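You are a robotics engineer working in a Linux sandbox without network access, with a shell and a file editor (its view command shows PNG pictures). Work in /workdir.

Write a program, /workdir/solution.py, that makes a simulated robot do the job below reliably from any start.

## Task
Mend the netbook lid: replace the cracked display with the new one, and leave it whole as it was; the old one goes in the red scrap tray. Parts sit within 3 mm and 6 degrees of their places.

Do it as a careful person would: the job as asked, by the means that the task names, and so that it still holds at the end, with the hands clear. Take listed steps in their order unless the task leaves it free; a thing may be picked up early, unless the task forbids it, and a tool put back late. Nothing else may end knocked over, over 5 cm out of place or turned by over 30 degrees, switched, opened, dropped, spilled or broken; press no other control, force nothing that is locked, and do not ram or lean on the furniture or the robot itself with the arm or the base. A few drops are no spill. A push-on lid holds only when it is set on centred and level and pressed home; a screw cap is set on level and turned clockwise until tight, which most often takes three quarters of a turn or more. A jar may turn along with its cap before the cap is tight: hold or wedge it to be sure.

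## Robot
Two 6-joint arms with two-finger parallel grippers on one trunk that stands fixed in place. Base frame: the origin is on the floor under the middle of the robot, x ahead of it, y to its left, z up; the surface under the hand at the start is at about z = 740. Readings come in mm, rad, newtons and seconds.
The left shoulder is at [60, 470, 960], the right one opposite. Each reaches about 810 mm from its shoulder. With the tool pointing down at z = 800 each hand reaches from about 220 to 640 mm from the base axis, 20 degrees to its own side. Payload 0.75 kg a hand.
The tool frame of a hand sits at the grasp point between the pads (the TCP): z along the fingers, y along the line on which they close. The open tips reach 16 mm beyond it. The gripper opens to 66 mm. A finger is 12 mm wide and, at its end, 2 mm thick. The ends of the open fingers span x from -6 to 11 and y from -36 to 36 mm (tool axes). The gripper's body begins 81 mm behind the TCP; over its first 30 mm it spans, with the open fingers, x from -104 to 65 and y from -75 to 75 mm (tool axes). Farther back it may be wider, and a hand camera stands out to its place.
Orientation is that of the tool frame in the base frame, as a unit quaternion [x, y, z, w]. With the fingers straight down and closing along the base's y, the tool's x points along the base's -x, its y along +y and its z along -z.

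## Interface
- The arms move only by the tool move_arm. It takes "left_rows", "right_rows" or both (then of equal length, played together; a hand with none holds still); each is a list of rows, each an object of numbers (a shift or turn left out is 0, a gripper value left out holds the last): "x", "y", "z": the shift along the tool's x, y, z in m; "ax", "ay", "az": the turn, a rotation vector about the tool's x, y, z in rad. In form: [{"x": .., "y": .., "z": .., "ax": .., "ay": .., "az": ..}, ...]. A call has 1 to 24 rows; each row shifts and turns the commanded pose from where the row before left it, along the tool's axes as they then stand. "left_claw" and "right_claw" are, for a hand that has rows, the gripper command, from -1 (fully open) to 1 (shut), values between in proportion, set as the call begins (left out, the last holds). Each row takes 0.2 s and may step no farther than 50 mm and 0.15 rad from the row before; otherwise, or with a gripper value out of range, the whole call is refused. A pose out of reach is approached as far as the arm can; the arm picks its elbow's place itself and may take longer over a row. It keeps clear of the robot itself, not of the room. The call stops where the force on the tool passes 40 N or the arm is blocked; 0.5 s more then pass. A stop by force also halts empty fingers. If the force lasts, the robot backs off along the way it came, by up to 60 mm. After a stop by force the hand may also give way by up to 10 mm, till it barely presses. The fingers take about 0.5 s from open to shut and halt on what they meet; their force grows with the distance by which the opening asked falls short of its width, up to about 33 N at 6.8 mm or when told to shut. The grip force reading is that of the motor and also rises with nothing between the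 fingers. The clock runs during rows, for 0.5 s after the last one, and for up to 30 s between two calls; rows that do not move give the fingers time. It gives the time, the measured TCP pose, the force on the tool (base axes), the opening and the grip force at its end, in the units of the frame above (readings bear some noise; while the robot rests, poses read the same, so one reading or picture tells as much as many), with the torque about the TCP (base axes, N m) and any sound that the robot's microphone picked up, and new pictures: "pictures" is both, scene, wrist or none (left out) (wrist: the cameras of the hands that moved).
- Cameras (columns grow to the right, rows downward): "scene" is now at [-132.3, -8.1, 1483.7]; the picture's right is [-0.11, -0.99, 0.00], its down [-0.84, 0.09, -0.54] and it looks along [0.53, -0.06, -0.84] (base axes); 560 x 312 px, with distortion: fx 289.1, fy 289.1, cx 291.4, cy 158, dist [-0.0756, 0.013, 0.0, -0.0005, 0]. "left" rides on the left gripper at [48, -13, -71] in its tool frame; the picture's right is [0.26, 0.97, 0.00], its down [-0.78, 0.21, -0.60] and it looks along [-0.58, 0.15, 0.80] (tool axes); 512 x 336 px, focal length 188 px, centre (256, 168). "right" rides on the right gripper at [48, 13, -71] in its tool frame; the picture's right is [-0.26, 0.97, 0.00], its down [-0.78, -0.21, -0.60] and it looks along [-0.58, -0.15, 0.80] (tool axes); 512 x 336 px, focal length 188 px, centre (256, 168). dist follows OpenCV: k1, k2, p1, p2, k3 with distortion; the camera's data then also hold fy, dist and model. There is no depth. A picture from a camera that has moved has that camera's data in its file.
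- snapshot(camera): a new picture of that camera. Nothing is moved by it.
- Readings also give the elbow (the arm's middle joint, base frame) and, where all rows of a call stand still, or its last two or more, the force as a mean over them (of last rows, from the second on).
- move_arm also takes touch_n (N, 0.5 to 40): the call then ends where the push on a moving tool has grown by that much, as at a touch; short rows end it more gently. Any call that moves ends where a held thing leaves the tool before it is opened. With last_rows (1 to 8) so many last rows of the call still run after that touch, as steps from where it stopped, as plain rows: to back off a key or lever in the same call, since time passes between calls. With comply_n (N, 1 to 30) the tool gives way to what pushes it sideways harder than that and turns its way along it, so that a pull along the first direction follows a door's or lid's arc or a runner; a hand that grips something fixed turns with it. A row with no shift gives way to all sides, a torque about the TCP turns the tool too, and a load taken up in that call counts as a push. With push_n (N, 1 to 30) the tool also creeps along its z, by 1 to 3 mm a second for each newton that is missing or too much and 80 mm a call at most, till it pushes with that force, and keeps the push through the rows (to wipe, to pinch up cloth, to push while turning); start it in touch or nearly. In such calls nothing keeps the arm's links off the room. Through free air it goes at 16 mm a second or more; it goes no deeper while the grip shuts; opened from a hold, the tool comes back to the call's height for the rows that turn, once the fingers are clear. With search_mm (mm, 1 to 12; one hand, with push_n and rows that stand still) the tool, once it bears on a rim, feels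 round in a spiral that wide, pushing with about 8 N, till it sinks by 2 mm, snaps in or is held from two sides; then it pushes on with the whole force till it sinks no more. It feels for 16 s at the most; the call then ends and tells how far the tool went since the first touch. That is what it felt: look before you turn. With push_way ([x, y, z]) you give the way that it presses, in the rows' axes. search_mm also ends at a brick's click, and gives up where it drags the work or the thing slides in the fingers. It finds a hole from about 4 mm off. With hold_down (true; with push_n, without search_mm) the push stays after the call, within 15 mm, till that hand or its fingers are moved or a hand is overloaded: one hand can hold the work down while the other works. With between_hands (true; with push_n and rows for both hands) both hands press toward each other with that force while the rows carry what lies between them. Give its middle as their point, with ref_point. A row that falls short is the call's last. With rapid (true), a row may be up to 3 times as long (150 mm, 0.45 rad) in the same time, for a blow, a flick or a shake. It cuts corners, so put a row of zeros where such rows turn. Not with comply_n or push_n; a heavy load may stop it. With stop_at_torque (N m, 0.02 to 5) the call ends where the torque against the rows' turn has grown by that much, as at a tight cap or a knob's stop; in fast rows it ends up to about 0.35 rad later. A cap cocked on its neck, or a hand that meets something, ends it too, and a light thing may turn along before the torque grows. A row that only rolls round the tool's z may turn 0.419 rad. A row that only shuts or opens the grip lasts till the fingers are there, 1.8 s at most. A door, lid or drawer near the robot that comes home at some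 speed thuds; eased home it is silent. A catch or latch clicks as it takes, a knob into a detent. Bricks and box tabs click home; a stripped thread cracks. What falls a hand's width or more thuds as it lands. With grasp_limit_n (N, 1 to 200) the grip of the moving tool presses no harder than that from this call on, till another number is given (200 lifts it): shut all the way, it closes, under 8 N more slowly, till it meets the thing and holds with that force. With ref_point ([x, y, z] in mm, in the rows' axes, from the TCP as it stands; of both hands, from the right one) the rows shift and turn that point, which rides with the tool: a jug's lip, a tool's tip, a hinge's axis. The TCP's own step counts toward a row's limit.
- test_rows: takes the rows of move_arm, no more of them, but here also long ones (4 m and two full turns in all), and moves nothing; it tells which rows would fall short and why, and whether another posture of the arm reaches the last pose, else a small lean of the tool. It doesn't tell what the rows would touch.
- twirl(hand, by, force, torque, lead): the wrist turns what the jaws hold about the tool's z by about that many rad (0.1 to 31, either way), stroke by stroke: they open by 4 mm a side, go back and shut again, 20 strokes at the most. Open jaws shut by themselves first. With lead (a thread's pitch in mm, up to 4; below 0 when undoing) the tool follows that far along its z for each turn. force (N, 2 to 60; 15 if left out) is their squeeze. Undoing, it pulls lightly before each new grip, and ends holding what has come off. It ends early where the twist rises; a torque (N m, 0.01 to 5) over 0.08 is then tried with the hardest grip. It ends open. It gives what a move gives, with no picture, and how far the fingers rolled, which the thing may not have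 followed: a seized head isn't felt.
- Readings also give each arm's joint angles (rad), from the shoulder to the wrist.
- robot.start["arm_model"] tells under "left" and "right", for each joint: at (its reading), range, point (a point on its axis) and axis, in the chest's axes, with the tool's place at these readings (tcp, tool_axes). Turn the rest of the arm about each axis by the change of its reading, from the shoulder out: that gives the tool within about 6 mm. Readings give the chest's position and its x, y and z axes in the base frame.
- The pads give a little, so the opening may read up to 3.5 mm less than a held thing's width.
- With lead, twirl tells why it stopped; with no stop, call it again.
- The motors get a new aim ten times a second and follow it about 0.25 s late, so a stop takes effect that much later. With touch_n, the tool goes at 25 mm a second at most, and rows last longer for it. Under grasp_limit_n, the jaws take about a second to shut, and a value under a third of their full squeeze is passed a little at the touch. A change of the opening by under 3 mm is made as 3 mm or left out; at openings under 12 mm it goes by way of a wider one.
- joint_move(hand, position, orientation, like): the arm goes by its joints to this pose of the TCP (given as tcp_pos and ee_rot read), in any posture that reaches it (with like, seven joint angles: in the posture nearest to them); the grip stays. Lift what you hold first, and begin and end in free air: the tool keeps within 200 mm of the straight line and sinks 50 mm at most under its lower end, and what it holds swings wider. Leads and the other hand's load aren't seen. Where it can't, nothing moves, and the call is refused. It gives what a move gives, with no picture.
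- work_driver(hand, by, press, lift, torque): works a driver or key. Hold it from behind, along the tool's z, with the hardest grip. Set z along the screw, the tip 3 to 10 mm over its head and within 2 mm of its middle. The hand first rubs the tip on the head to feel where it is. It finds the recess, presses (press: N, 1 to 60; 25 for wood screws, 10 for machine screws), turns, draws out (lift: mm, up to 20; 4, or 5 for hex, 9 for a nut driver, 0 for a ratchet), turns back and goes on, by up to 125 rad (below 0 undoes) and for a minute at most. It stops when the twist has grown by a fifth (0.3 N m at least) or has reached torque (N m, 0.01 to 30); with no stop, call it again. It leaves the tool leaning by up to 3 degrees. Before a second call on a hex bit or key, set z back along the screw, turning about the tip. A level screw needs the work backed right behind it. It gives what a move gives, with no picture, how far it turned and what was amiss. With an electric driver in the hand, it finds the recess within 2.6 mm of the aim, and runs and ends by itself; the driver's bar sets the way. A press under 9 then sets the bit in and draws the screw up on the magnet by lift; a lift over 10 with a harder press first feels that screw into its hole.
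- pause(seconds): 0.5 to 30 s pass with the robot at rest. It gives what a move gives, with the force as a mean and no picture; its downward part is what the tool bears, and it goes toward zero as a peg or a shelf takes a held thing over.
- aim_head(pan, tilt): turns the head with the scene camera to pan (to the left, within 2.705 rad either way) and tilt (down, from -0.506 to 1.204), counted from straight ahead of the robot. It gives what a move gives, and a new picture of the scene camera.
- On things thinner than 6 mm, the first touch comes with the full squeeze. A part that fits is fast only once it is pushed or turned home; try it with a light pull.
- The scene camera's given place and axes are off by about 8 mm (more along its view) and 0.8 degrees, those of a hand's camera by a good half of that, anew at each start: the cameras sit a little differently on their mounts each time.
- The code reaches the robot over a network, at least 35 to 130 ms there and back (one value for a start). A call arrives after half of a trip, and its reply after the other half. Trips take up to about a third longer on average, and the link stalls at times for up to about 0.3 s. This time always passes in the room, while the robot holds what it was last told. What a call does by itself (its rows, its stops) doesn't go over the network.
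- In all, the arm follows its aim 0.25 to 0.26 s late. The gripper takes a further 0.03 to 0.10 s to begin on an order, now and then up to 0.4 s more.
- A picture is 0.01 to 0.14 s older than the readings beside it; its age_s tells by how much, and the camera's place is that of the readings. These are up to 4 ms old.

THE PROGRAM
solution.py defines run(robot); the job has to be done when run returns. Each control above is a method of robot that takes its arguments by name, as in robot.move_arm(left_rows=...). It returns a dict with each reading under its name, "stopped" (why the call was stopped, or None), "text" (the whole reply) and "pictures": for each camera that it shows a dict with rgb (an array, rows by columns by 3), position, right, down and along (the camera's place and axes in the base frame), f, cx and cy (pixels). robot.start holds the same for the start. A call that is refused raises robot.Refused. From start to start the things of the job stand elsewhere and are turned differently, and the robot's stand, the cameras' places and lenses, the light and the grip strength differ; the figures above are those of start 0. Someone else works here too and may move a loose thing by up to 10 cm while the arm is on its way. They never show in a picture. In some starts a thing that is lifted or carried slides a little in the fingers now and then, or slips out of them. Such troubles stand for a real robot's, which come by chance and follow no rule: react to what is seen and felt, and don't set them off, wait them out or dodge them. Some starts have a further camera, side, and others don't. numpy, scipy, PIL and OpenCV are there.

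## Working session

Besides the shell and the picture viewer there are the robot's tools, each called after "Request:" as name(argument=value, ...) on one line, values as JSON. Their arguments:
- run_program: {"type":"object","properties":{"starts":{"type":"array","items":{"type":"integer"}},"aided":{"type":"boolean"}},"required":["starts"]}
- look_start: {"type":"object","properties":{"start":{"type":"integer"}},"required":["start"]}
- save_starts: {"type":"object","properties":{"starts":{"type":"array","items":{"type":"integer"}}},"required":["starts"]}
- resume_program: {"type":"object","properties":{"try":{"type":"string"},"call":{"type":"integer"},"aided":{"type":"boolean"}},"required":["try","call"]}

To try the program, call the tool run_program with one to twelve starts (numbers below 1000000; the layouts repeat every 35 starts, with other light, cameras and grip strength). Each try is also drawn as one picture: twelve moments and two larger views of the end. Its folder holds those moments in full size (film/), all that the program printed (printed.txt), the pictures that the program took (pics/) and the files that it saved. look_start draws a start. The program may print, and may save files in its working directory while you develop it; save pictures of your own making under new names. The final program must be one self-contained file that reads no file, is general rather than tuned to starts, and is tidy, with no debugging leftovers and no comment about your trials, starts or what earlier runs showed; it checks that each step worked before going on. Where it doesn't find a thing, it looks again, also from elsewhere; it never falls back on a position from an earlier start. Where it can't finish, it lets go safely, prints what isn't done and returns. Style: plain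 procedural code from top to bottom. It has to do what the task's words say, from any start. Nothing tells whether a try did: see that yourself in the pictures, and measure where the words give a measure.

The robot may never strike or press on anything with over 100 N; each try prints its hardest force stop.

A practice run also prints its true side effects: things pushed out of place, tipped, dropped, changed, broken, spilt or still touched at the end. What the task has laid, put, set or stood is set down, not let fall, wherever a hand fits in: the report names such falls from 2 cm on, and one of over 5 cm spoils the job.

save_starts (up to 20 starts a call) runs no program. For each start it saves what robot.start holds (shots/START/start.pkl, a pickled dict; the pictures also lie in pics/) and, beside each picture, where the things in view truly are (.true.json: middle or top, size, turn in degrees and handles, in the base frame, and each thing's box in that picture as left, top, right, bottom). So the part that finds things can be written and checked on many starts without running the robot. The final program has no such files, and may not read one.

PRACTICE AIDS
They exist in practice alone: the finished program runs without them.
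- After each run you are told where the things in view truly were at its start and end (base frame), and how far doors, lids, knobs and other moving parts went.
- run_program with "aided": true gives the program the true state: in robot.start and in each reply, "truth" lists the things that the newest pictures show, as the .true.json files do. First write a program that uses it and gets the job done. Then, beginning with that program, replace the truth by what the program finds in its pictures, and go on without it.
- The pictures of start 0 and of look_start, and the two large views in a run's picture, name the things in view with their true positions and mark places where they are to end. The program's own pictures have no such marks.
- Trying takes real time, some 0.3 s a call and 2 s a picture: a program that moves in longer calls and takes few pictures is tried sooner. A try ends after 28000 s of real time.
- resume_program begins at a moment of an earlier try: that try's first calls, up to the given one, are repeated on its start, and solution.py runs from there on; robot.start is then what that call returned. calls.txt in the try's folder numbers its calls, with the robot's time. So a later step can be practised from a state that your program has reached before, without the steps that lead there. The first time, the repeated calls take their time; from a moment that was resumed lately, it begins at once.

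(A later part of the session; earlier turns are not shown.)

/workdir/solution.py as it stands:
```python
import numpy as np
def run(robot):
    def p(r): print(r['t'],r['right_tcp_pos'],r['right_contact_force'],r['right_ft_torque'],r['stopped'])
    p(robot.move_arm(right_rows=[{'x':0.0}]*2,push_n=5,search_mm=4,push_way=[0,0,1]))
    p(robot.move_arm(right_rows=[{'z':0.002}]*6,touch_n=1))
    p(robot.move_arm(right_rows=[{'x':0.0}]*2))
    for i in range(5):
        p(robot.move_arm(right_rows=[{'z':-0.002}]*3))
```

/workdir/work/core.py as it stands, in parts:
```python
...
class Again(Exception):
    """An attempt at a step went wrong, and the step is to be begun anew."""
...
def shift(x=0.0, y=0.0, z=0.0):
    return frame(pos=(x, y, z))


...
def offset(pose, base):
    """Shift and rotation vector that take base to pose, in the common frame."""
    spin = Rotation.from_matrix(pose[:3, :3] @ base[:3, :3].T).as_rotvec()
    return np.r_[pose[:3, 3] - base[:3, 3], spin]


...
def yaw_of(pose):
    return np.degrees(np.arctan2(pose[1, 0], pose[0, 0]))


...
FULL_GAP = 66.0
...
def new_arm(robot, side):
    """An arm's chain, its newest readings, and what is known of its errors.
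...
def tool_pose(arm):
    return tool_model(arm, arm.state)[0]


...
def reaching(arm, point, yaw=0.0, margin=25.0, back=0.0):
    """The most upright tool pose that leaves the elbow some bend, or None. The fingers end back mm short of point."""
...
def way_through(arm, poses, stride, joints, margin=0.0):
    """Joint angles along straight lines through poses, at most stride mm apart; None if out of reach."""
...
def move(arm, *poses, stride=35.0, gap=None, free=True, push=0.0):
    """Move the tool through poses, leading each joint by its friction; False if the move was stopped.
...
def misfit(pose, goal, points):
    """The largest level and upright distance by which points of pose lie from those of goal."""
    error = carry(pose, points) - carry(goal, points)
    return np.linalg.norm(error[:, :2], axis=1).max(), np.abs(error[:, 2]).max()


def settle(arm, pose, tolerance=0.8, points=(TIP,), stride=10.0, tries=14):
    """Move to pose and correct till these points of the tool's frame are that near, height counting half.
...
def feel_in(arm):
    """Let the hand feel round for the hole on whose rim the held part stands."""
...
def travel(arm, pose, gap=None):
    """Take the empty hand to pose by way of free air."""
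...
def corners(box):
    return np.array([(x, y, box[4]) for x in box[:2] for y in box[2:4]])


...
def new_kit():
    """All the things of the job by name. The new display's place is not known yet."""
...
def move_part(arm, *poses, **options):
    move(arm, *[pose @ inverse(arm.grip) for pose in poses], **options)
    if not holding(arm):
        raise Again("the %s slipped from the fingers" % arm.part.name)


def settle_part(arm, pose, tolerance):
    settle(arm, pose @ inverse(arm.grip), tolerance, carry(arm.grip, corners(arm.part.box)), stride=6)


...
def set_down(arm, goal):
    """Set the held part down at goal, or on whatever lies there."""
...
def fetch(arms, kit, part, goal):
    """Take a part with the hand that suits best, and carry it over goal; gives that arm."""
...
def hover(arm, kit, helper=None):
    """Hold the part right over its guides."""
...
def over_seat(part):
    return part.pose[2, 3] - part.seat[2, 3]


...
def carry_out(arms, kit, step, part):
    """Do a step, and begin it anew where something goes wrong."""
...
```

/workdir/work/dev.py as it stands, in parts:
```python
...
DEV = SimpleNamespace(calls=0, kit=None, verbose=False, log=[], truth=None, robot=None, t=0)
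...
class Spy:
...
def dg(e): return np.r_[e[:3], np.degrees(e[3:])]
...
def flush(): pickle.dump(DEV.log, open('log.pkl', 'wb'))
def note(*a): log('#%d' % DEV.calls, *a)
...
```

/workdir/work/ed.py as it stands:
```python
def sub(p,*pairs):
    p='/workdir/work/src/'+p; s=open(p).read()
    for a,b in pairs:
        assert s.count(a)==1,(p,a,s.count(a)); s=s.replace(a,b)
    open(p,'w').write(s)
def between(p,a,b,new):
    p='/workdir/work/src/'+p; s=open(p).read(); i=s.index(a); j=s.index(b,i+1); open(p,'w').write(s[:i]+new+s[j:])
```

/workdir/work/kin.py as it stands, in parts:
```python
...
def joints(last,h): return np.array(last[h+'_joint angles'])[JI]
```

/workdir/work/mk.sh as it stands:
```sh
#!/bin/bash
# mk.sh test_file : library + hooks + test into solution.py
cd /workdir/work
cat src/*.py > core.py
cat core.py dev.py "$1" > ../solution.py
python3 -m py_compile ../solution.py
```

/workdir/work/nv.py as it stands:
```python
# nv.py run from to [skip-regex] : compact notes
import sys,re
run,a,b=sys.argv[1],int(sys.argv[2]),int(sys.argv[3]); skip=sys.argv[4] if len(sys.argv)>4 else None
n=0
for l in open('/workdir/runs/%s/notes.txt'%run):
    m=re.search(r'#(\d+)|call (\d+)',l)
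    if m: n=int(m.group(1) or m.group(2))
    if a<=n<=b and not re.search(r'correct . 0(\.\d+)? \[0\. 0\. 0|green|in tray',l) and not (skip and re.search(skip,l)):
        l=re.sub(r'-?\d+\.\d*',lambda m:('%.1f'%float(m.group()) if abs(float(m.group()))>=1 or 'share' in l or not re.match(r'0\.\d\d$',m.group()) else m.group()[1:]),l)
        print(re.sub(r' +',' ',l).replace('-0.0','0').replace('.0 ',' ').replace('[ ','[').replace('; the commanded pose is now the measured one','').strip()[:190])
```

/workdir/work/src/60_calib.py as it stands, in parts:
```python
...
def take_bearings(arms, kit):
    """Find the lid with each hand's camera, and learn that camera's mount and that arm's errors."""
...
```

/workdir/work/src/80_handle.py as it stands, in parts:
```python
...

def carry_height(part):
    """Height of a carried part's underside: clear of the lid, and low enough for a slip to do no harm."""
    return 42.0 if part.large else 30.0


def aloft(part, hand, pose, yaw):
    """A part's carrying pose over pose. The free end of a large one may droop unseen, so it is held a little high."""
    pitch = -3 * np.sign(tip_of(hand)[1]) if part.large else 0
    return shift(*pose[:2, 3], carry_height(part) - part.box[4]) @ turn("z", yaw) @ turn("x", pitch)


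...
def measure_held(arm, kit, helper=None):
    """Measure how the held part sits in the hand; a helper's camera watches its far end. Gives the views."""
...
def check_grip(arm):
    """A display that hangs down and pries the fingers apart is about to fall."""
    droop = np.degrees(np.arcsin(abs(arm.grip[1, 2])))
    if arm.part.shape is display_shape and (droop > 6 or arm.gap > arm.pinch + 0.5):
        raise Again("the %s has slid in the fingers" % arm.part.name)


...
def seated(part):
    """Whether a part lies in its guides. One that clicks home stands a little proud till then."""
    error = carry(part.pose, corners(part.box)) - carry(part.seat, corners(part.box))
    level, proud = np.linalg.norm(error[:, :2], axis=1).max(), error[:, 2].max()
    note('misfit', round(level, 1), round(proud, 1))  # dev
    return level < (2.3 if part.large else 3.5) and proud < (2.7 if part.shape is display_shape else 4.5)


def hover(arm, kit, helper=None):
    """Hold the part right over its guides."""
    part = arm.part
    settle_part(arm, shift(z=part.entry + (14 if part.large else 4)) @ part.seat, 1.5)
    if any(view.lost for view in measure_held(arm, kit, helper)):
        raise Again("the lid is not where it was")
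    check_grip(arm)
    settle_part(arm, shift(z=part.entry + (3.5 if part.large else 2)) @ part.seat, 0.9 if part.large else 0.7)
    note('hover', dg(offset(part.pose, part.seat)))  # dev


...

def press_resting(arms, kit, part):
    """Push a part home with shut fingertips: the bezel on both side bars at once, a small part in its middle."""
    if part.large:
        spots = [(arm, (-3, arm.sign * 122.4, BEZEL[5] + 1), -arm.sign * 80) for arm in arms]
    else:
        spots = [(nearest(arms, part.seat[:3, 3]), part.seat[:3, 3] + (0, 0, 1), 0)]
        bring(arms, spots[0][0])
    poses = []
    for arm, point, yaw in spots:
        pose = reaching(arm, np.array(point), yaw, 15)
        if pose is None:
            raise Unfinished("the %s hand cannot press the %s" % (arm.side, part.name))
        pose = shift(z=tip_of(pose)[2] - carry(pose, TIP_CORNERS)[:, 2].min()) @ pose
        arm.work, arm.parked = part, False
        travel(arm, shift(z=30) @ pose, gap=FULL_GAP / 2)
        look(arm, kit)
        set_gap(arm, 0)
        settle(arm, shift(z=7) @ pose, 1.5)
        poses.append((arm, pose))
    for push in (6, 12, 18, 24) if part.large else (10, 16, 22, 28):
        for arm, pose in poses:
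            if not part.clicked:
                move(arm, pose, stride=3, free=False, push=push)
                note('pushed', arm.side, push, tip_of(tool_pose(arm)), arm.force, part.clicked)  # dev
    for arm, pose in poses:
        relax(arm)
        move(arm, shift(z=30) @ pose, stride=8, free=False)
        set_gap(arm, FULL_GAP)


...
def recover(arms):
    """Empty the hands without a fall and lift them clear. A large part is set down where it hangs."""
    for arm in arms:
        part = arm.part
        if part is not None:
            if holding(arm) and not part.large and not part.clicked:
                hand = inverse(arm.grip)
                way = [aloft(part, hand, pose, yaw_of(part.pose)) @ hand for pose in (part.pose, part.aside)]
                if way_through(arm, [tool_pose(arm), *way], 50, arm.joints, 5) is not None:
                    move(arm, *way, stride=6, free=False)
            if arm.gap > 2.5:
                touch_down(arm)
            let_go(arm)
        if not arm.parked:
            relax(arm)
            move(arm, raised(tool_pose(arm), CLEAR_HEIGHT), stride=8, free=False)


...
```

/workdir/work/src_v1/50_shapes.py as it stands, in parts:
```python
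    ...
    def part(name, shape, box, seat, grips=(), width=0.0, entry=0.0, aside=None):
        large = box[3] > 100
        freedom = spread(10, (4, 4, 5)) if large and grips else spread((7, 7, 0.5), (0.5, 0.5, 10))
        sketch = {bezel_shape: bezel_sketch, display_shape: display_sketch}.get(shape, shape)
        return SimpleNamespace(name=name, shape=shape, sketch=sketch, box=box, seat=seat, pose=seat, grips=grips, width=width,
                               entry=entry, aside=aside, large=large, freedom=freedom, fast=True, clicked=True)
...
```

```bash
cd /workdir/work; cat > t15.py <<'EOF'
def trials(arms, kit, part, n, sd):
    arm = fetch(arms, kit, part, part.seat); part.clicked = False
    g = np.random.default_rng(int(abs(arm.joints[0]) * 1e4)); first = max(part.entry - 8, 0); seat = part.seat
    for i in range(n):
        part.seat = shift(*g.normal(0, sd, 2)) @ seat
        hover(arm, kit); goal = part.seat; part.seat = seat
        out = [offset(part.pose, seat)[:3]]
        for push in (2, 6, 10):
            if push == 2 or over_seat(part) > first + 2.3:
                move_part(arm, shift(z=first) @ goal, stride=2.5, free=False, push=push); out.append(offset(part.pose, seat)[:3])
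        felt = over_seat(part) > first + 2.3
        if felt and i % 2:
            feel_in(arm); out.append(offset(part.pose, seat)[:3])
        note('TRIAL', part.name.split()[-1], ' '.join('%.1f %.1f %.1f' % tuple(o) for o in out))
        move_part(arm, shift(z=part.entry + 6 - over_seat(part)) @ part.pose, stride=4, free=False)
    settle_part(arm, shift(z=32) @ seat, 2)
    move_part(arm, shift(z=15) @ part.aside, stride=8)
    set_down(arm, part.aside)
def run(robot):
    robot = Spy(robot)
    arms = [new_arm(robot, side) for side in ("left", "right")]
    kit = DEV.kit = new_kit()
    take_bearings(arms, kit)
    try:
        for name in ('left cover', 'right cover'): trials(arms, kit, kit[name], 18, 1.0)
        carry_out(arms, kit, take_off, kit['bezel'])
        trials(arms, kit, kit['plug'], 18, 1.0)
    except Again as e: print(e)
    flush()
EOF
./mk.sh t15.py
```

```text
(no output)
```

Request:
run_program(starts=[100,103], aided=true)

```text
start 100: the program crashed; ended at 0 s after 0 calls; force stops 0; side effects: none; picture: runs/038_start100/film.png
truly, at the start (base frame, mm): new display middle [477.0, -250.0, 758.0], turned -173.0 degrees; black bezel middle [493.0, 50.0, 764.0], turned -90.0 degrees; grey hinge cover middle [396.0, 142.0, 764.0], turned -90.0 degrees; grey hinge cover middle [396.0, -42.0, 764.0], turned -90.0 degrees; cracked display middle [497.0, 50.0, 760.0], turned -90.0 degrees; lid scrap top [386.0, 350.0, 749.0], turned -90.0 degrees; blue kit board middle [458.0, 50.0, 746.0], turned -90.0 degrees; netbook lid middle [493.0, 50.0, 757.0], turned -90.0 degrees; red scrap tray middle [386.0, 350.0, 756.0], turned -90.0 degrees
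truly, at the end (base frame, mm): new display middle [477.0, -250.0, 758.0], turned -173.0 degrees; black bezel middle [493.0, 50.0, 764.0], turned -90.0 degrees; grey hinge cover middle [396.0, 142.0, 764.0], turned -90.0 degrees; grey hinge cover middle [396.0, -42.0, 764.0], turned -90.0 degrees; cracked display middle [497.0, 50.0, 760.0], turned -90.0 degrees; lid scrap top [386.0, 350.0, 749.0], turned -90.0 degrees; blue kit board middle [458.0, 50.0, 746.0], turned -90.0 degrees; netbook lid middle [493.0, 50.0, 757.0], turned -90.0 degrees; red scrap tray middle [386.0, 350.0, 756.0], turned -90.0 degrees
Traceback (most recent call last):
  File "solution.py", line 1655, in run
    take_bearings(arms, kit)
    ~~~~~~~~~~~~~^^^^^^^^^^^
  File "solution.py", line 1632, in take_bearings
    if not RESUME: _take_bearings(arms, kit)
           ^^^^^^
NameError: name 'RESUME' is not defined

start 103: the program crashed; ended at 0 s after 0 calls; force stops 0; side effects: none; picture: runs/038_start103/film.png
truly, at the start (base frame, mm): new display middle [405.0, -394.0, 757.0], turned -28.0 degrees; black bezel middle [493.0, 0.0, 764.0], turned -90.0 degrees; grey hinge cover middle [396.0, 92.0, 764.0], turned -90.0 degrees; grey hinge cover middle [396.0, -92.0, 764.0], turned -90.0 degrees; cracked display middle [497.0, 0.0, 760.0], turned -90.0 degrees; lid scrap top [386.0, 300.0, 749.0], turned -90.0 degrees; red scrap tray middle [386.0, 300.0, 756.0], turned -90.0 degrees; blue kit board middle [458.0, 0.0, 746.0], turned -90.0 degrees; netbook lid middle [493.0, 0.0, 757.0], turned -90.0 degrees
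truly, at the end (base frame, mm): new display middle [405.0, -394.0, 757.0], turned -28.0 degrees; black bezel middle [493.0, 0.0, 764.0], turned -90.0 degrees; grey hinge cover middle [396.0, 92.0, 764.0], turned -90.0 degrees; grey hinge cover middle [396.0, -92.0, 764.0], turned -90.0 degrees; cracked display middle [497.0, 0.0, 760.0], turned -90.0 degrees; lid scrap top [386.0, 300.0, 749.0], turned -90.0 degrees; red scrap tray middle [386.0, 300.0, 756.0], turned -90.0 degrees; blue kit board middle [458.0, 0.0, 746.0], turned -90.0 degrees; netbook lid middle [493.0, 0.0, 757.0], turned -90.0 degrees
Traceback (most recent call last):
  File "solution.py", line 1655, in run
    take_bearings(arms, kit)
    ~~~~~~~~~~~~~^^^^^^^^^^^
  File "solution.py", line 1632, in take_bearings
    if not RESUME: _take_bearings(arms, kit)
           ^^^^^^
NameError: name 'RESUME' is not defined
```

```bash
cd /workdir/work; echo "RESUME = None" >> dev.py; ./mk.sh t15.py
```

```text
(no output)
```

Request:
run_program(starts=[100,103], aided=true)

```text
start 100: the program ran to its end; ended at 991 s after 618 calls; force stops 0; side effects: none; picture: runs/039_start100/film.png
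truly, at the start (base frame, mm): new display middle [477.0, -250.0, 758.0], turned -173.0 degrees; black bezel middle [493.0, 50.0, 764.0], turned -90.0 degrees; grey hinge cover middle [396.0, 142.0, 764.0], turned -90.0 degrees; grey hinge cover middle [396.0, -42.0, 764.0], turned -90.0 degrees; cracked display middle [497.0, 50.0, 760.0], turned -90.0 degrees; lid scrap top [386.0, 350.0, 749.0], turned -90.0 degrees; blue kit board middle [458.0, 50.0, 746.0], turned -90.0 degrees; netbook lid middle [493.0, 50.0, 757.0], turned -90.0 degrees; red scrap tray middle [386.0, 350.0, 756.0], turned -90.0 degrees
truly, at the end (base frame, mm): new display middle [478.0, -250.0, 758.0], turned -173.0 degrees; white video plug middle [338.0, 48.0, 750.0], turned -90.0 degrees; black bezel middle [498.0, 636.0, 745.0], turned -90.0 degrees; grey hinge cover middle [336.0, 129.0, 754.0], turned -90.0 degrees; grey hinge cover middle [336.0, -32.0, 754.0], turned -90.0 degrees; cracked display middle [498.0, 50.0, 760.0], turned -90.0 degrees; lid scrap top [387.0, 350.0, 749.0], turned -90.0 degrees; blue kit board middle [459.0, 50.0, 746.0], turned -90.0 degrees; netbook lid middle [494.0, 50.0, 757.0], turned -90.0 degrees; red scrap tray middle [387.0, 350.0, 756.0], turned -90.0 degrees; lid leaflet middle [750.0, 58.0, 873.0], turned -88.0 degrees

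start 103: the program ran to its end; ended at 1109 s after 660 calls; force stops 0; side effects: none; picture: runs/039_start103/film.png
truly, at the start (base frame, mm): new display middle [405.0, -394.0, 757.0], turned -28.0 degrees; black bezel middle [493.0, 0.0, 764.0], turned -90.0 degrees; grey hinge cover middle [396.0, 92.0, 764.0], turned -90.0 degrees; grey hinge cover middle [396.0, -92.0, 764.0], turned -90.0 degrees; cracked display middle [497.0, 0.0, 760.0], turned -90.0 degrees; lid scrap top [386.0, 300.0, 749.0], turned -90.0 degrees; red scrap tray middle [386.0, 300.0, 756.0], turned -90.0 degrees; blue kit board middle [458.0, 0.0, 746.0], turned -90.0 degrees; netbook lid middle [493.0, 0.0, 757.0], turned -90.0 degrees
truly, at the end (base frame, mm): new display middle [405.0, -397.0, 757.0], turned -27.0 degrees; white video plug middle [340.0, 2.0, 750.0], turned -90.0 degrees; black bezel middle [496.0, 585.0, 745.0], turned -90.0 degrees; grey hinge cover middle [342.0, 79.0, 754.0], turned -90.0 degrees; grey hinge cover middle [337.0, -80.0, 754.0], turned -90.0 degrees; cracked display middle [498.0, 0.0, 760.0], turned -90.0 degrees; lid scrap top [387.0, 300.0, 749.0], turned -90.0 degrees; blue kit board middle [459.0, 0.0, 746.0], turned -90.0 degrees; netbook lid middle [494.0, 0.0, 757.0], turned -90.0 degrees; red scrap tray middle [387.0, 300.0, 756.0], turned -90.0 degrees; lid leaflet middle [743.0, 7.0, 873.0], turned -90.0 degrees
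```

```bash
cd /workdir/work; for r in 100 103; do echo $r; grep -h "TRIAL\|HEARD\|stopped" ../runs/039_start$r/notes.txt | sed 's/#[0-9]* TRIAL //' | cut -c1-120; done
```

```text
100
   #51  HEARD pop
cover 0.1 0.2 17.1 -0.5 -0.4 10.5 -0.4 0.3 2.6
cover 0.7 1.3 16.8 -0.3 0.2 5.5
cover -0.1 -0.4 15.7 -0.2 -0.1 3.7
cover -0.7 -0.9 15.4 -0.3 -0.8 11.1 -0.2 0.6 3.3
cover -0.2 -2.8 16.1 0.1 -1.8 11.7 0.6 -0.8 10.8 0.4 -0.4 10.0
cover -0.0 0.6 16.6 0.1 -0.8 10.5 0.2 0.1 3.3
cover 0.7 -0.8 16.5 -0.0 0.3 5.0
cover -0.7 0.6 15.4 0.0 -0.2 10.1 0.4 0.5 3.2
cover -0.7 -0.2 17.4 0.1 -0.4 10.7 -0.0 0.3 2.3
   #135 stopped in row 2 (left hand): it sank and bears again, or is held from two sides; the commanded pose is now the 
cover 0.8 0.2 16.3 1.5 0.3 14.3 1.7 0.1 14.3 0.3 -0.4 12.0 -1.4 0.7 6.9
cover 1.1 0.9 17.2 1.6 0.7 16.8 1.9 0.7 16.7 2.4 0.4 16.7
cover -0.4 -0.7 16.9 0.2 -1.4 16.2 0.4 -1.8 16.0 0.3 -2.0 15.9 -3.0 0.6 10.3
cover 0.3 -0.5 16.9 -0.1 -1.1 16.5 -0.0 -1.4 16.4 -0.0 -1.7 16.2
cover -1.5 0.4 16.6 -0.9 0.4 6.2
cover -0.2 0.8 15.8 -0.7 0.4 5.2
cover -2.3 0.6 15.8 -1.1 1.1 11.1 -0.7 0.4 3.3
cover 0.2 1.8 15.9 -0.5 0.3 4.6
   #204 stopped in row 2 (left hand): it sank and bears again, or is held from two sides; the commanded pose is now the 
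cover -0.1 -2.2 16.5 -1.0 -0.8 11.0 -0.7 -0.9 10.8 -0.6 -0.7 10.5 -0.6 -0.2 1.2
   #238  HEARD pop
cover 0.5 0.4 15.9 -0.2 -0.2 5.0
cover -0.2 -1.7 17.5 -0.5 -1.1 6.5
cover -0.2 -1.2 15.5 -0.2 -1.0 4.6
cover -0.9 -0.1 16.6 -0.6 -0.2 11.7 -0.4 -0.2 11.6 -0.3 -1.0 1.7
cover 0.6 2.7 17.3 1.5 2.4 15.5 1.8 2.6 15.3 2.0 2.6 15.3
cover -1.1 -0.9 17.8 -0.6 -1.1 4.8
cover 0.5 -0.2 16.8 -0.9 -0.7 3.9
cover -0.5 0.7 16.3 -0.7 -0.6 2.8
cover 0.8 0.8 17.0 0.8 -1.2 12.0 -0.2 -1.0 2.0
cover -0.6 0.4 15.1 0.3 0.5 12.3 -0.7 -0.9 3.8
cover 0.2 -0.6 16.7 -0.5 -0.7 6.0
cover -1.5 0.9 16.5 -0.7 0.3 11.7 -0.5 0.0 11.7 -0.6 -0.7 5.1
cover 1.0 -2.0 16.1 1.8 -1.2 15.4 2.2 -0.9 15.4 2.7 -1.0 15.0
cover 0.8 1.2 17.2 2.1 2.0 15.3 2.3 2.1 15.1 2.3 1.9 15.1 0.7 6.2 14.9
cover 0.1 0.3 16.5 -0.3 -0.7 5.9
cover -0.1 -1.0 17.0 0.3 -0.7 11.9 -0.3 -0.7 3.6
cover -1.3 -0.4 16.3 -0.8 -0.6 4.2
   #397 stopped in row 2 (right hand): it sank and bears again, or is held from two sides; the commanded pose is now the
cover -1.0 0.2 16.5 -1.0 0.4 11.7 -0.8 0.2 11.5 -0.6 0.1 11.5 -0.1 0.1 1.6
   #420  HEARD pop
   #461  HEARD pop
plug 1.9 -0.6 7.7 0.8 -0.3 0.8
   #483 stopped in row 2 (left hand): it sank and bears again, or is held from two sides; the commanded pose is now the 
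plug 2.9 1.2 6.9 1.9 1.3 3.1 1.8 1.1 2.9 1.8 0.9 2.7 0.2 0.3 1.1
plug 1.1 -0.6 6.2 0.8 -0.3 0.7
plug -0.6 -0.8 5.5 0.6 -0.1 0.8
plug -0.6 1.1 6.2 0.2 0.7 2.1
plug -0.3 0.6 6.4 0.7 -0.1 0.7
plug 1.8 -0.4 7.7 0.4 0.3 0.6
plug 0.8 -1.5 7.1 0.6 -0.2 0.7
plug 1.5 0.0 7.2 0.9 -0.5 2.2
plug -2.0 -0.4 7.6 0.5 0.5 0.6
plug -0.6 0.3 6.4 0.1 0.4 0.8
plug 2.1 -1.4 5.7 1.9 -1.1 2.8 1.1 -0.3 0.4
plug 1.1 -0.0 7.9 1.9 -1.4 3.0 3.1 -2.6 4.2 3.3 -2.5 4.1
plug -0.4 0.5 7.0 0.4 0.4 0.4
plug -1.8 0.0 7.6 0.6 -0.8 2.4 0.7 0.2 0.1
plug 1.0 0.4 7.6 1.0 -0.3 0.3
plug -1.9 2.5 5.8 0.2 0.6 2.0
plug 0.2 -1.7 7.6 0.8 0.5 0.2
103
   #50  HEARD pop
cover -0.4 0.6 16.5 -0.1 0.6 4.9
   #69 stopped in row 2 (left hand): it sank and bears again, or is held from two sides; the commanded pose is now the m
cover 1.1 -0.5 17.0 1.9 -1.0 14.0 2.2 -1.3 14.1 1.6 -1.6 13.1 -2.1 1.2 10.2
cover 0.4 -1.5 17.2 -0.3 0.2 6.7
   #89 stopped in row 2 (left hand): it sank and bears again, or is held from two sides; the commanded pose is now the m
cover 1.2 -0.1 16.8 1.0 0.7 10.7 1.0 0.6 10.5 1.0 0.7 10.4 0.1 0.3 0.4
cover -0.7 2.2 16.1 -0.4 0.8 7.1
cover -0.5 0.5 16.9 -0.1 0.6 5.0
cover 0.4 -1.2 17.0 -0.9 -0.7 10.6 -0.7 -0.4 10.4 -0.6 -0.3 10.3
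cover 0.5 -1.4 17.1 -0.6 -0.5 10.3 -0.6 0.4 2.2
cover 0.6 0.7 17.0 -0.3 0.4 7.6
cover 3.1 -0.5 15.6 2.8 -1.0 13.7 3.3 -1.5 13.7 2.9 -1.6 13.0 -2.9 -1.1 11.3
cover 0.4 -0.4 16.6 1.3 -0.7 13.0 1.5 -0.7 12.9 0.3 -1.3 10.8
cover -0.6 0.4 16.0 -0.7 0.3 3.1
cover 1.5 1.0 18.9 0.5 0.7 17.6 -1.1 0.6 14.4 -1.2 0.3 14.3
cover -0.6 -0.5 19.5 1.0 -1.1 18.6 1.9 -1.2 15.0 2.1 -1.3 14.1 -5.3 3.1 11.8
cover -0.9 0.0 16.7 0.1 -1.3 13.4 -0.2 -1.1 12.2 -0.4 -1.3 11.8
   #212  HEARD pop
cover -2.5 1.5 16.0 -1.6 0.1 11.3 -1.8 0.5 11.4 -1.8 0.4 10.9 -2.6 1.1 9.9
cover 0.1 1.7 17.9 0.3 1.9 17.0 -0.1 1.8 16.6 -0.4 1.2 15.8
cover -0.5 -0.6 16.9 -1.3 -0.3 13.8 -1.4 -0.5 13.3 -2.8 -0.2 10.1 -4.1 0.1 9.2
   #258  HEARD pop
cover -1.2 0.6 15.6 -0.7 0.7 10.8 -0.7 0.7 10.6 -0.4 0.8 10.3
cover 0.1 0.3 16.8 0.3 -0.6 4.9
cover 0.3 3.0 15.8 0.6 3.7 13.2 0.7 3.9 13.0 0.7 4.0 12.7
cover -1.3 -0.8 16.9 0.1 0.4 10.0 0.1 0.4 9.7 0.0 -0.3 0.9
cover 0.2 0.0 16.3 0.0 -0.6 5.9
cover -0.1 0.8 16.6 0.2 -0.3 3.6
cover 1.4 0.0 16.2 0.2 -0.5 5.5
cover -1.2 -1.5 16.1 -0.1 -0.7 7.4
cover -0.4 0.2 16.3 -0.3 0.5 10.1 0.2 -0.5 3.5
cover -0.2 -0.8 16.6 0.3 -0.6 5.8
cover -0.6 -1.8 16.4 -0.1 -0.1 9.4 0.0 -1.0 4.6
cover 0.2 0.4 16.6 -0.2 0.2 10.0 0.2 -0.7 3.7
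cover -0.5 0.2 16.8 -0.5 -0.0 9.7 -0.2 -0.2 9.3 -0.0 -0.1 9.0
cover 0.5 -0.3 17.5 0.2 -0.8 6.1
cover -0.2 2.3 16.1 0.9 1.8 11.2 0.2 -0.5 2.5
cover 0.1 -0.5 17.0 0.7 -0.7 6.8
cover -0.1 0.1 16.4 0.2 0.2 9.2 0.4 -0.5 2.5
cover 1.0 -0.2 16.5 0.4 -1.0 5.6
   #462  HEARD pop
plug -2.1 1.7 8.2 -1.1 0.7 3.7 -0.2 0.0 1.1
plug 0.4 1.2 8.9 -0.1 0.2 1.6
plug 0.2 -0.6 6.3 -0.4 -0.3 1.3
plug -0.8 -1.4 7.6 -0.2 -1.0 1.3
plug -0.3 1.4 8.5 0.3 2.1 5.0 0.3 -0.2 1.1
plug -0.6 0.6 7.4 -0.1 -0.3 1.1
plug 0.0 -2.1 7.9 0.2 -1.7 3.3 0.2 -1.5 3.1 -0.7 -0.9 0.7
plug 1.1 0.1 7.2 0.1 -0.5 1.4
plug 1.0 0.8 8.8 0.2 0.1 1.1
plug 0.2 0.4 7.0 -0.4 -0.4 1.2
plug 1.3 -1.7 7.6 1.0 -1.5 3.4 -0.5 -0.7 1.1
plug -0.3 0.1 7.3 0.2 -0.1 0.6
plug -0.7 1.8 8.7 -1.2 1.5 3.3 0.2 0.3 0.8
plug -0.2 -0.7 6.6 1.7 1.2 5.9 1.5 1.3 5.8 1.6 1.1 5.5 -0.5 -0.8 3.5
plug 1.6 0.2 6.3 2.9 2.0 6.2 2.8 2.6 6.0 3.5 3.0 5.4
plug 0.2 -0.2 5.9 0.0 0.2 5.3 -0.6 0.4 4.4 -0.8 0.2 2.6 -1.3 -0.8 3.2
plug 0.2 -1.6 7.0 -0.5 -0.5 1.5
plug -0.8 1.3 7.0 -0.0 0.5 1.2
```

```bash
cd /workdir/work; python3 nv.py 039_start100 122 185 'correct' | cut -c1-175; echo; python3 nv.py 039_start103 140 215 'correct'| cut -c1-175
```

```text
#124 held left cover .97 31 gap 29.4 change [-0.2 0 .06 0 -0.1 0 ] pose [-0.6 -0.2 17.9 .01 -0.2 -0.2] T(-97 92 37 yaw 0 tilt 1)
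#130 hover [.29 .08 16.3 .07 -0.3 .11]
#135 stopped in row 2 (left hand): it sank and bears again, or is held from two sides
#135 TRIAL cover 0.8 0.2 16.3 1.5 0.3 14.3 1.7 0.1 14.3 0.3 -0.4 12 -1.4 0.7 6.9
#138 wide .84 steady .56
#138 held left cover .85 28 gap 29.4 change [-3 0 4 0 -4.3 0] pose [-3.7 .25 19.9 .22 -4.3 -0.2] T(-96 93 36 yaw 0 tilt 9)
#140 hover [-0.5 -0.3 17.2 -0.1 0.1 .05]
#143 TRIAL cover 1.1 0.9 17.2 1.6 0.7 16.8 1.9 0.7 16.7 2.4 0.4 16.7
#146 wide .81 steady .76
#146 held left cover .76 25 gap 29.4 change [.08 0 .02 0 .74 .01] pose [.66 .01 18.2 .05 .48 -0.3] T(-94 90 34 yaw 0 tilt 3)
#147 hover [-0.1 .42 16.9 0 -0.1 .24]
#152 TRIAL cover -0.4 -0.7 16.9 0.2 -1.4 16.2 0.4 -1.8 16 0.3 -2 15.9 -3 0.6 10.3
#160 held left cover .94 30 gap 29.4 change [-0.1 0 .23 0 -0.2 0 ] pose [0.7 -0.1 17.4 0.2 -0.4 -0.1] T(-94 90 34 yaw 0 tilt 4)
#162 hover [0.3 .49 16.9 .06 .18 .01]
#165 TRIAL cover 0.3 -0.5 16.9 -0.1 -1.1 16.5 0 -1.4 16.4 0 -1.7 16.2
#168 wide 1 steady .59
#168 held left cover 1 33 gap 29.4 change [1.4 0 -2.2 .01 -3.1 0 ] pose [1.7 -0.3 15.1 -0.1 -3.4 .15] T(-95 91 34 yaw 0 tilt 4)
#173 hover [-0.3 .63 16.6 .16 .04 -0.2]
#174 TRIAL cover -1.5 0.4 16.6 -0.9 0.4 6.2
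#177 held left cover .94 32 gap 29.4 change [.13 0 -0.2 0 -0.5 0 ] pose [-0.2 .49 19.7 -0.1 -0.5 .18] T(-97 93 38 yaw 0 tilt 1)
#179 hover [.56 .29 15.8 0 -0.3 .07]
#180 TRIAL cover -0.2 0.8 15.8 -0.7 0.4 5.2
#183 held left cover .97 33 gap 29.4 change [.12 0 -0.2 0 -0.3 0 ] pose [-0.8 -0.7 17.3 -0.1 -0.4 -0.1] T(-99 91 36 yaw 0 tilt 1)

#142 TRIAL cover 3.1 -0.5 15.6 2.8 -1 13.7 3.3 -1.5 13.7 2.9 -1.6 13 -2.9 -1.1 11.3
#147 held left cover .94 30 gap 29.2 change [.16 0 .17 0 -1.4 0 ] pose [.93 .26 18.6 .09 -1.6 0.1 ] T(-96 92 39 yaw 0 tilt 3)
#150 hover [.12 -0.3 16.6 -0.1 0 .16]
#153 TRIAL cover 0.4 -0.4 16.6 1.3 -0.7 13 1.5 -0.7 12.9 0.3 -1.3 10.8
#157 wide .83 steady .51
#157 held left cover .83 25 gap 29.2 change [-1.3 0 1.3 .02 -9.1 .02] pose [-1 .16 19.7 0 -9.1 .17] T(-98 92 40 yaw 1 tilt 9)
#161 hover [.52 .52 16 .04 -0.1 -0.1]
#162 TRIAL cover -0.6 0.4 16 -0.7 0.3 3.1
#165 wide .99 steady .80
#165 held left cover 1 31 gap 29.2 change [-3 0 4.2 0 -8 0] pose [-2.2 -0.1 21.6 .33 -7.7 -0.2] T(-96 93 37 yaw 0 tilt 0)
#167 blocked [1.5 -0.3 2.5] [-3.4 4.7 5 ]
#168 hover [1.1 -0.2 18.9 -0.2 -0.2 .03]
#171 TRIAL cover 1.5 1 18.9 0.5 0.7 17.6 -1.1 0.6 14.4 -1.2 0.3 14.3
#175 wide .84 steady .68
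#175 held left cover .85 28 gap 29.2 change [.33 0 2.4 .01 9.1 .05] pose [-0.7 .12 20.3 0.3 9.3 .02] T(-96 92 36 yaw 1 tilt 9)
#178 blocked [-0.9 -0.2 3.0] [0.1 -0.3 3.8]
#179 hover [-0.8 -0.2 19.5 -0.1 -0.1 0 ]
#184 TRIAL cover -0.6 -0.5 19.5 1 -1.1 18.6 1.9 -1.2 15 2.1 -1.3 14.1 -5.3 3.1 11.8
#190 wide .96 steady .54
#190 held left cover .97 30 gap 29.1 change [.56 .01 1.2 .02 -10.3 .04] pose [1.6 -0.8 19.6 -0.3 -10.5 .17] T(-94 90 40 yaw 0 tilt 15)
#195 hover [.09 .38 16.7 -0.1 -0.1 .07]
#198 TRIAL cover -0.9 0 16.7 0.1 -1.3 13.4 -0.2 -1.1 12.2 -0.4 -1.3 11.8
#201 wide 1 steady .59
#201 held left cover 1 22 gap 29.2 change [-1.4 0 1.6 0 -3.4 0] pose [-0.8 .69 19.9 -0.1 -3.2 0] T(-98 94 39 yaw 0 tilt 10)
#207 hover [-0.3 -0.1 16 .03 -0.1 0]
#212 HEARD pop
#212 TRIAL cover -2.5 1.5 16 -1.6 0.1 11.3 -1.8 0.5 11.4 -1.8 0.4 10.9 -2.6 1.1 9.9
```

```bash
cd /workdir/work; cat > /tmp/e.py <<'EOF'
import sys; sys.path.insert(0,'/workdir/work')
from ed import *
between('80_handle.py','def hover(','def press_resting','''def hover(arm, kit, goal, helper=None):
    """Hold the part over goal, just clear of its guides."""
    part = arm.part
    settle_part(arm, shift(z=part.entry + (14 if part.large else 4)) @ goal, 1.5)
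    if any(view.lost for view in measure_held(arm, kit, helper)):
        raise Again("the lid is not where it was")
    check_grip(arm)
    settle_part(arm, shift(z=part.entry + (3.5 if part.large else 2)) @ goal, 0.9 if part.large else 0.7)
    note('hover', dg(offset(part.pose, part.seat)))  # dev


def lower(arm, goal, push):
    """Lower the held part to goal and bear on it; gives how far it drifted aside on the way."""
    before = arm.part.pose
    move_part(arm, goal, stride=2.5, free=False, push=push)
    note('lowered', push, dg(offset(arm.part.pose, arm.part.seat)), arm.force, arm.part.clicked)  # dev
    return offset(arm.part.pose, before)[:2]


def over_seat(part):
    return part.pose[2, 3] - part.seat[2, 3]


def lay_in(arm, kit, helper):
    """Lower a large part into its guides, while the other hand's camera watches its far end."""
    part, drifts = arm.part, [(0, 0)]
    watching = reaching(helper, np.array([-30, -arm.sign * 165, 95]), -helper.sign * 80)
    if watching is None:
        helper = None
    else:
        helper.parked = False
        travel(helper, watching, gap=FULL_GAP)
    for probe in PROBES:
        goal = shift(*(probe - np.mean(drifts, 0))) @ part.seat
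        hover(arm, kit, goal, helper)
        drifts.append(lower(arm, goal, 3))
        measure_held(arm, kit, helper)
        if not (part.clicked or seated(part)) and misfit(part.pose, part.seat, corners(part.box))[0] < 1.2:
            lower(arm, goal, 3)
            measure_held(arm, kit, helper)
        if part.clicked or seated(part):
            return
        move_part(arm, shift(z=part.entry + 8) @ part.pose, stride=4, free=False)
    raise Again("the %s does not go into its guides" % part.name)


def push_on(arm, kit):
    """Lower a small part onto its socket or post, ease it over the chamfer, and push till it clicks.

    A push on the flat rim would tip it in the fingers, so from there it is lifted and aimed anew.
    A cover is aimed a little away from the bezel, whose edge is such a rim.
    """
    part = arm.part
    inside, drifts = max(part.entry - 8, 0), [(0.6 if part.shape is cover_shape else 0, 0)]
    for probe in PROBES:
        goal = shift(*(probe - np.mean(drifts, 0))) @ part.seat
        hover(arm, kit, goal)
        drifts.append(lower(arm, shift(z=inside) @ goal, 2))
        if over_seat(part) < 0.87 * part.entry:
            break
        move_part(arm, shift(z=5) @ part.pose, stride=4, free=False)
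    else:
        raise Again("the %s does not find its place" % part.name)
    if over_seat(part) > inside + 2.3 and not part.clicked:
        lower(arm, shift(z=inside) @ goal, 6)
    if over_seat(part) > inside + 2.3 and not part.clicked:
        feel_in(arm)
        note('felt', dg(offset(part.pose, part.seat)), arm.force, part.clicked)  # dev
    for push in (3, 12, 17, 22, 28) if inside else (12, 17, 22, 28):
        if over_seat(part) < inside + 2.6 and not part.clicked:
            lower(arm, shift(z=-over_seat(part)) @ part.pose, push)
    if over_seat(part) > 2.6 and not part.clicked:
        raise Again("the %s does not go on" % part.name)


''')
sub('80_handle.py',('''def carry_height(part):''','''PROBES = ((0, 0), (0, 0), (-1, 0), (0, 1), (0, -1))          # aims beside a seat, try by try


def carry_height(part):'''),
('''                way = [aloft(part, hand, pose, yaw_of(part.pose)) @ hand for pose in (part.pose, part.aside)]
                if way_through(arm, [tool_pose(arm), *way], 50, arm.joints, 5) is not None:
                    move(arm, *way, stride=6, free=False)
''','''                up, over = (aloft(part, hand, pose, yaw_of(part.pose)) for pose in (part.pose, part.aside))
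                way = [pose @ hand for pose in (up, over, shift(z=8 - carry_height(part)) @ over)]
                if way_through(arm, [tool_pose(arm), *way], 50, arm.joints, 5) is not None:
                    move(arm, way[0], stride=4, free=False)
                    for pose in way:
                        settle(arm, pose, 2.0, stride=6)
'''))
EOF
python3 /tmp/e.py; ./mk.sh t12.py; sed -n '/^def recover/,/^def carry_out/p' src/80_handle.py
```

```text
def recover(arms):
    """Empty the hands without a fall and lift them clear. A large part is set down where it hangs."""
    for arm in arms:
        part = arm.part
        if part is not None:
            if holding(arm) and not part.large and not part.clicked:
                hand = inverse(arm.grip)
                up, over = (aloft(part, hand, pose, yaw_of(part.pose)) for pose in (part.pose, part.aside))
                way = [pose @ hand for pose in (up, over, shift(z=8 - carry_height(part)) @ over)]
                if way_through(arm, [tool_pose(arm), *way], 50, arm.joints, 5) is not None:
                    move(arm, way[0], stride=4, free=False)
                    for pose in way:
                        settle(arm, pose, 2.0, stride=6)
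            if arm.gap > 2.5:
                touch_down(arm)
            let_go(arm)
        if not arm.parked:
            relax(arm)
            move(arm, raised(tool_pose(arm), CLEAR_HEIGHT), stride=8, free=False)


def carry_out(arms, kit, step, part):
```

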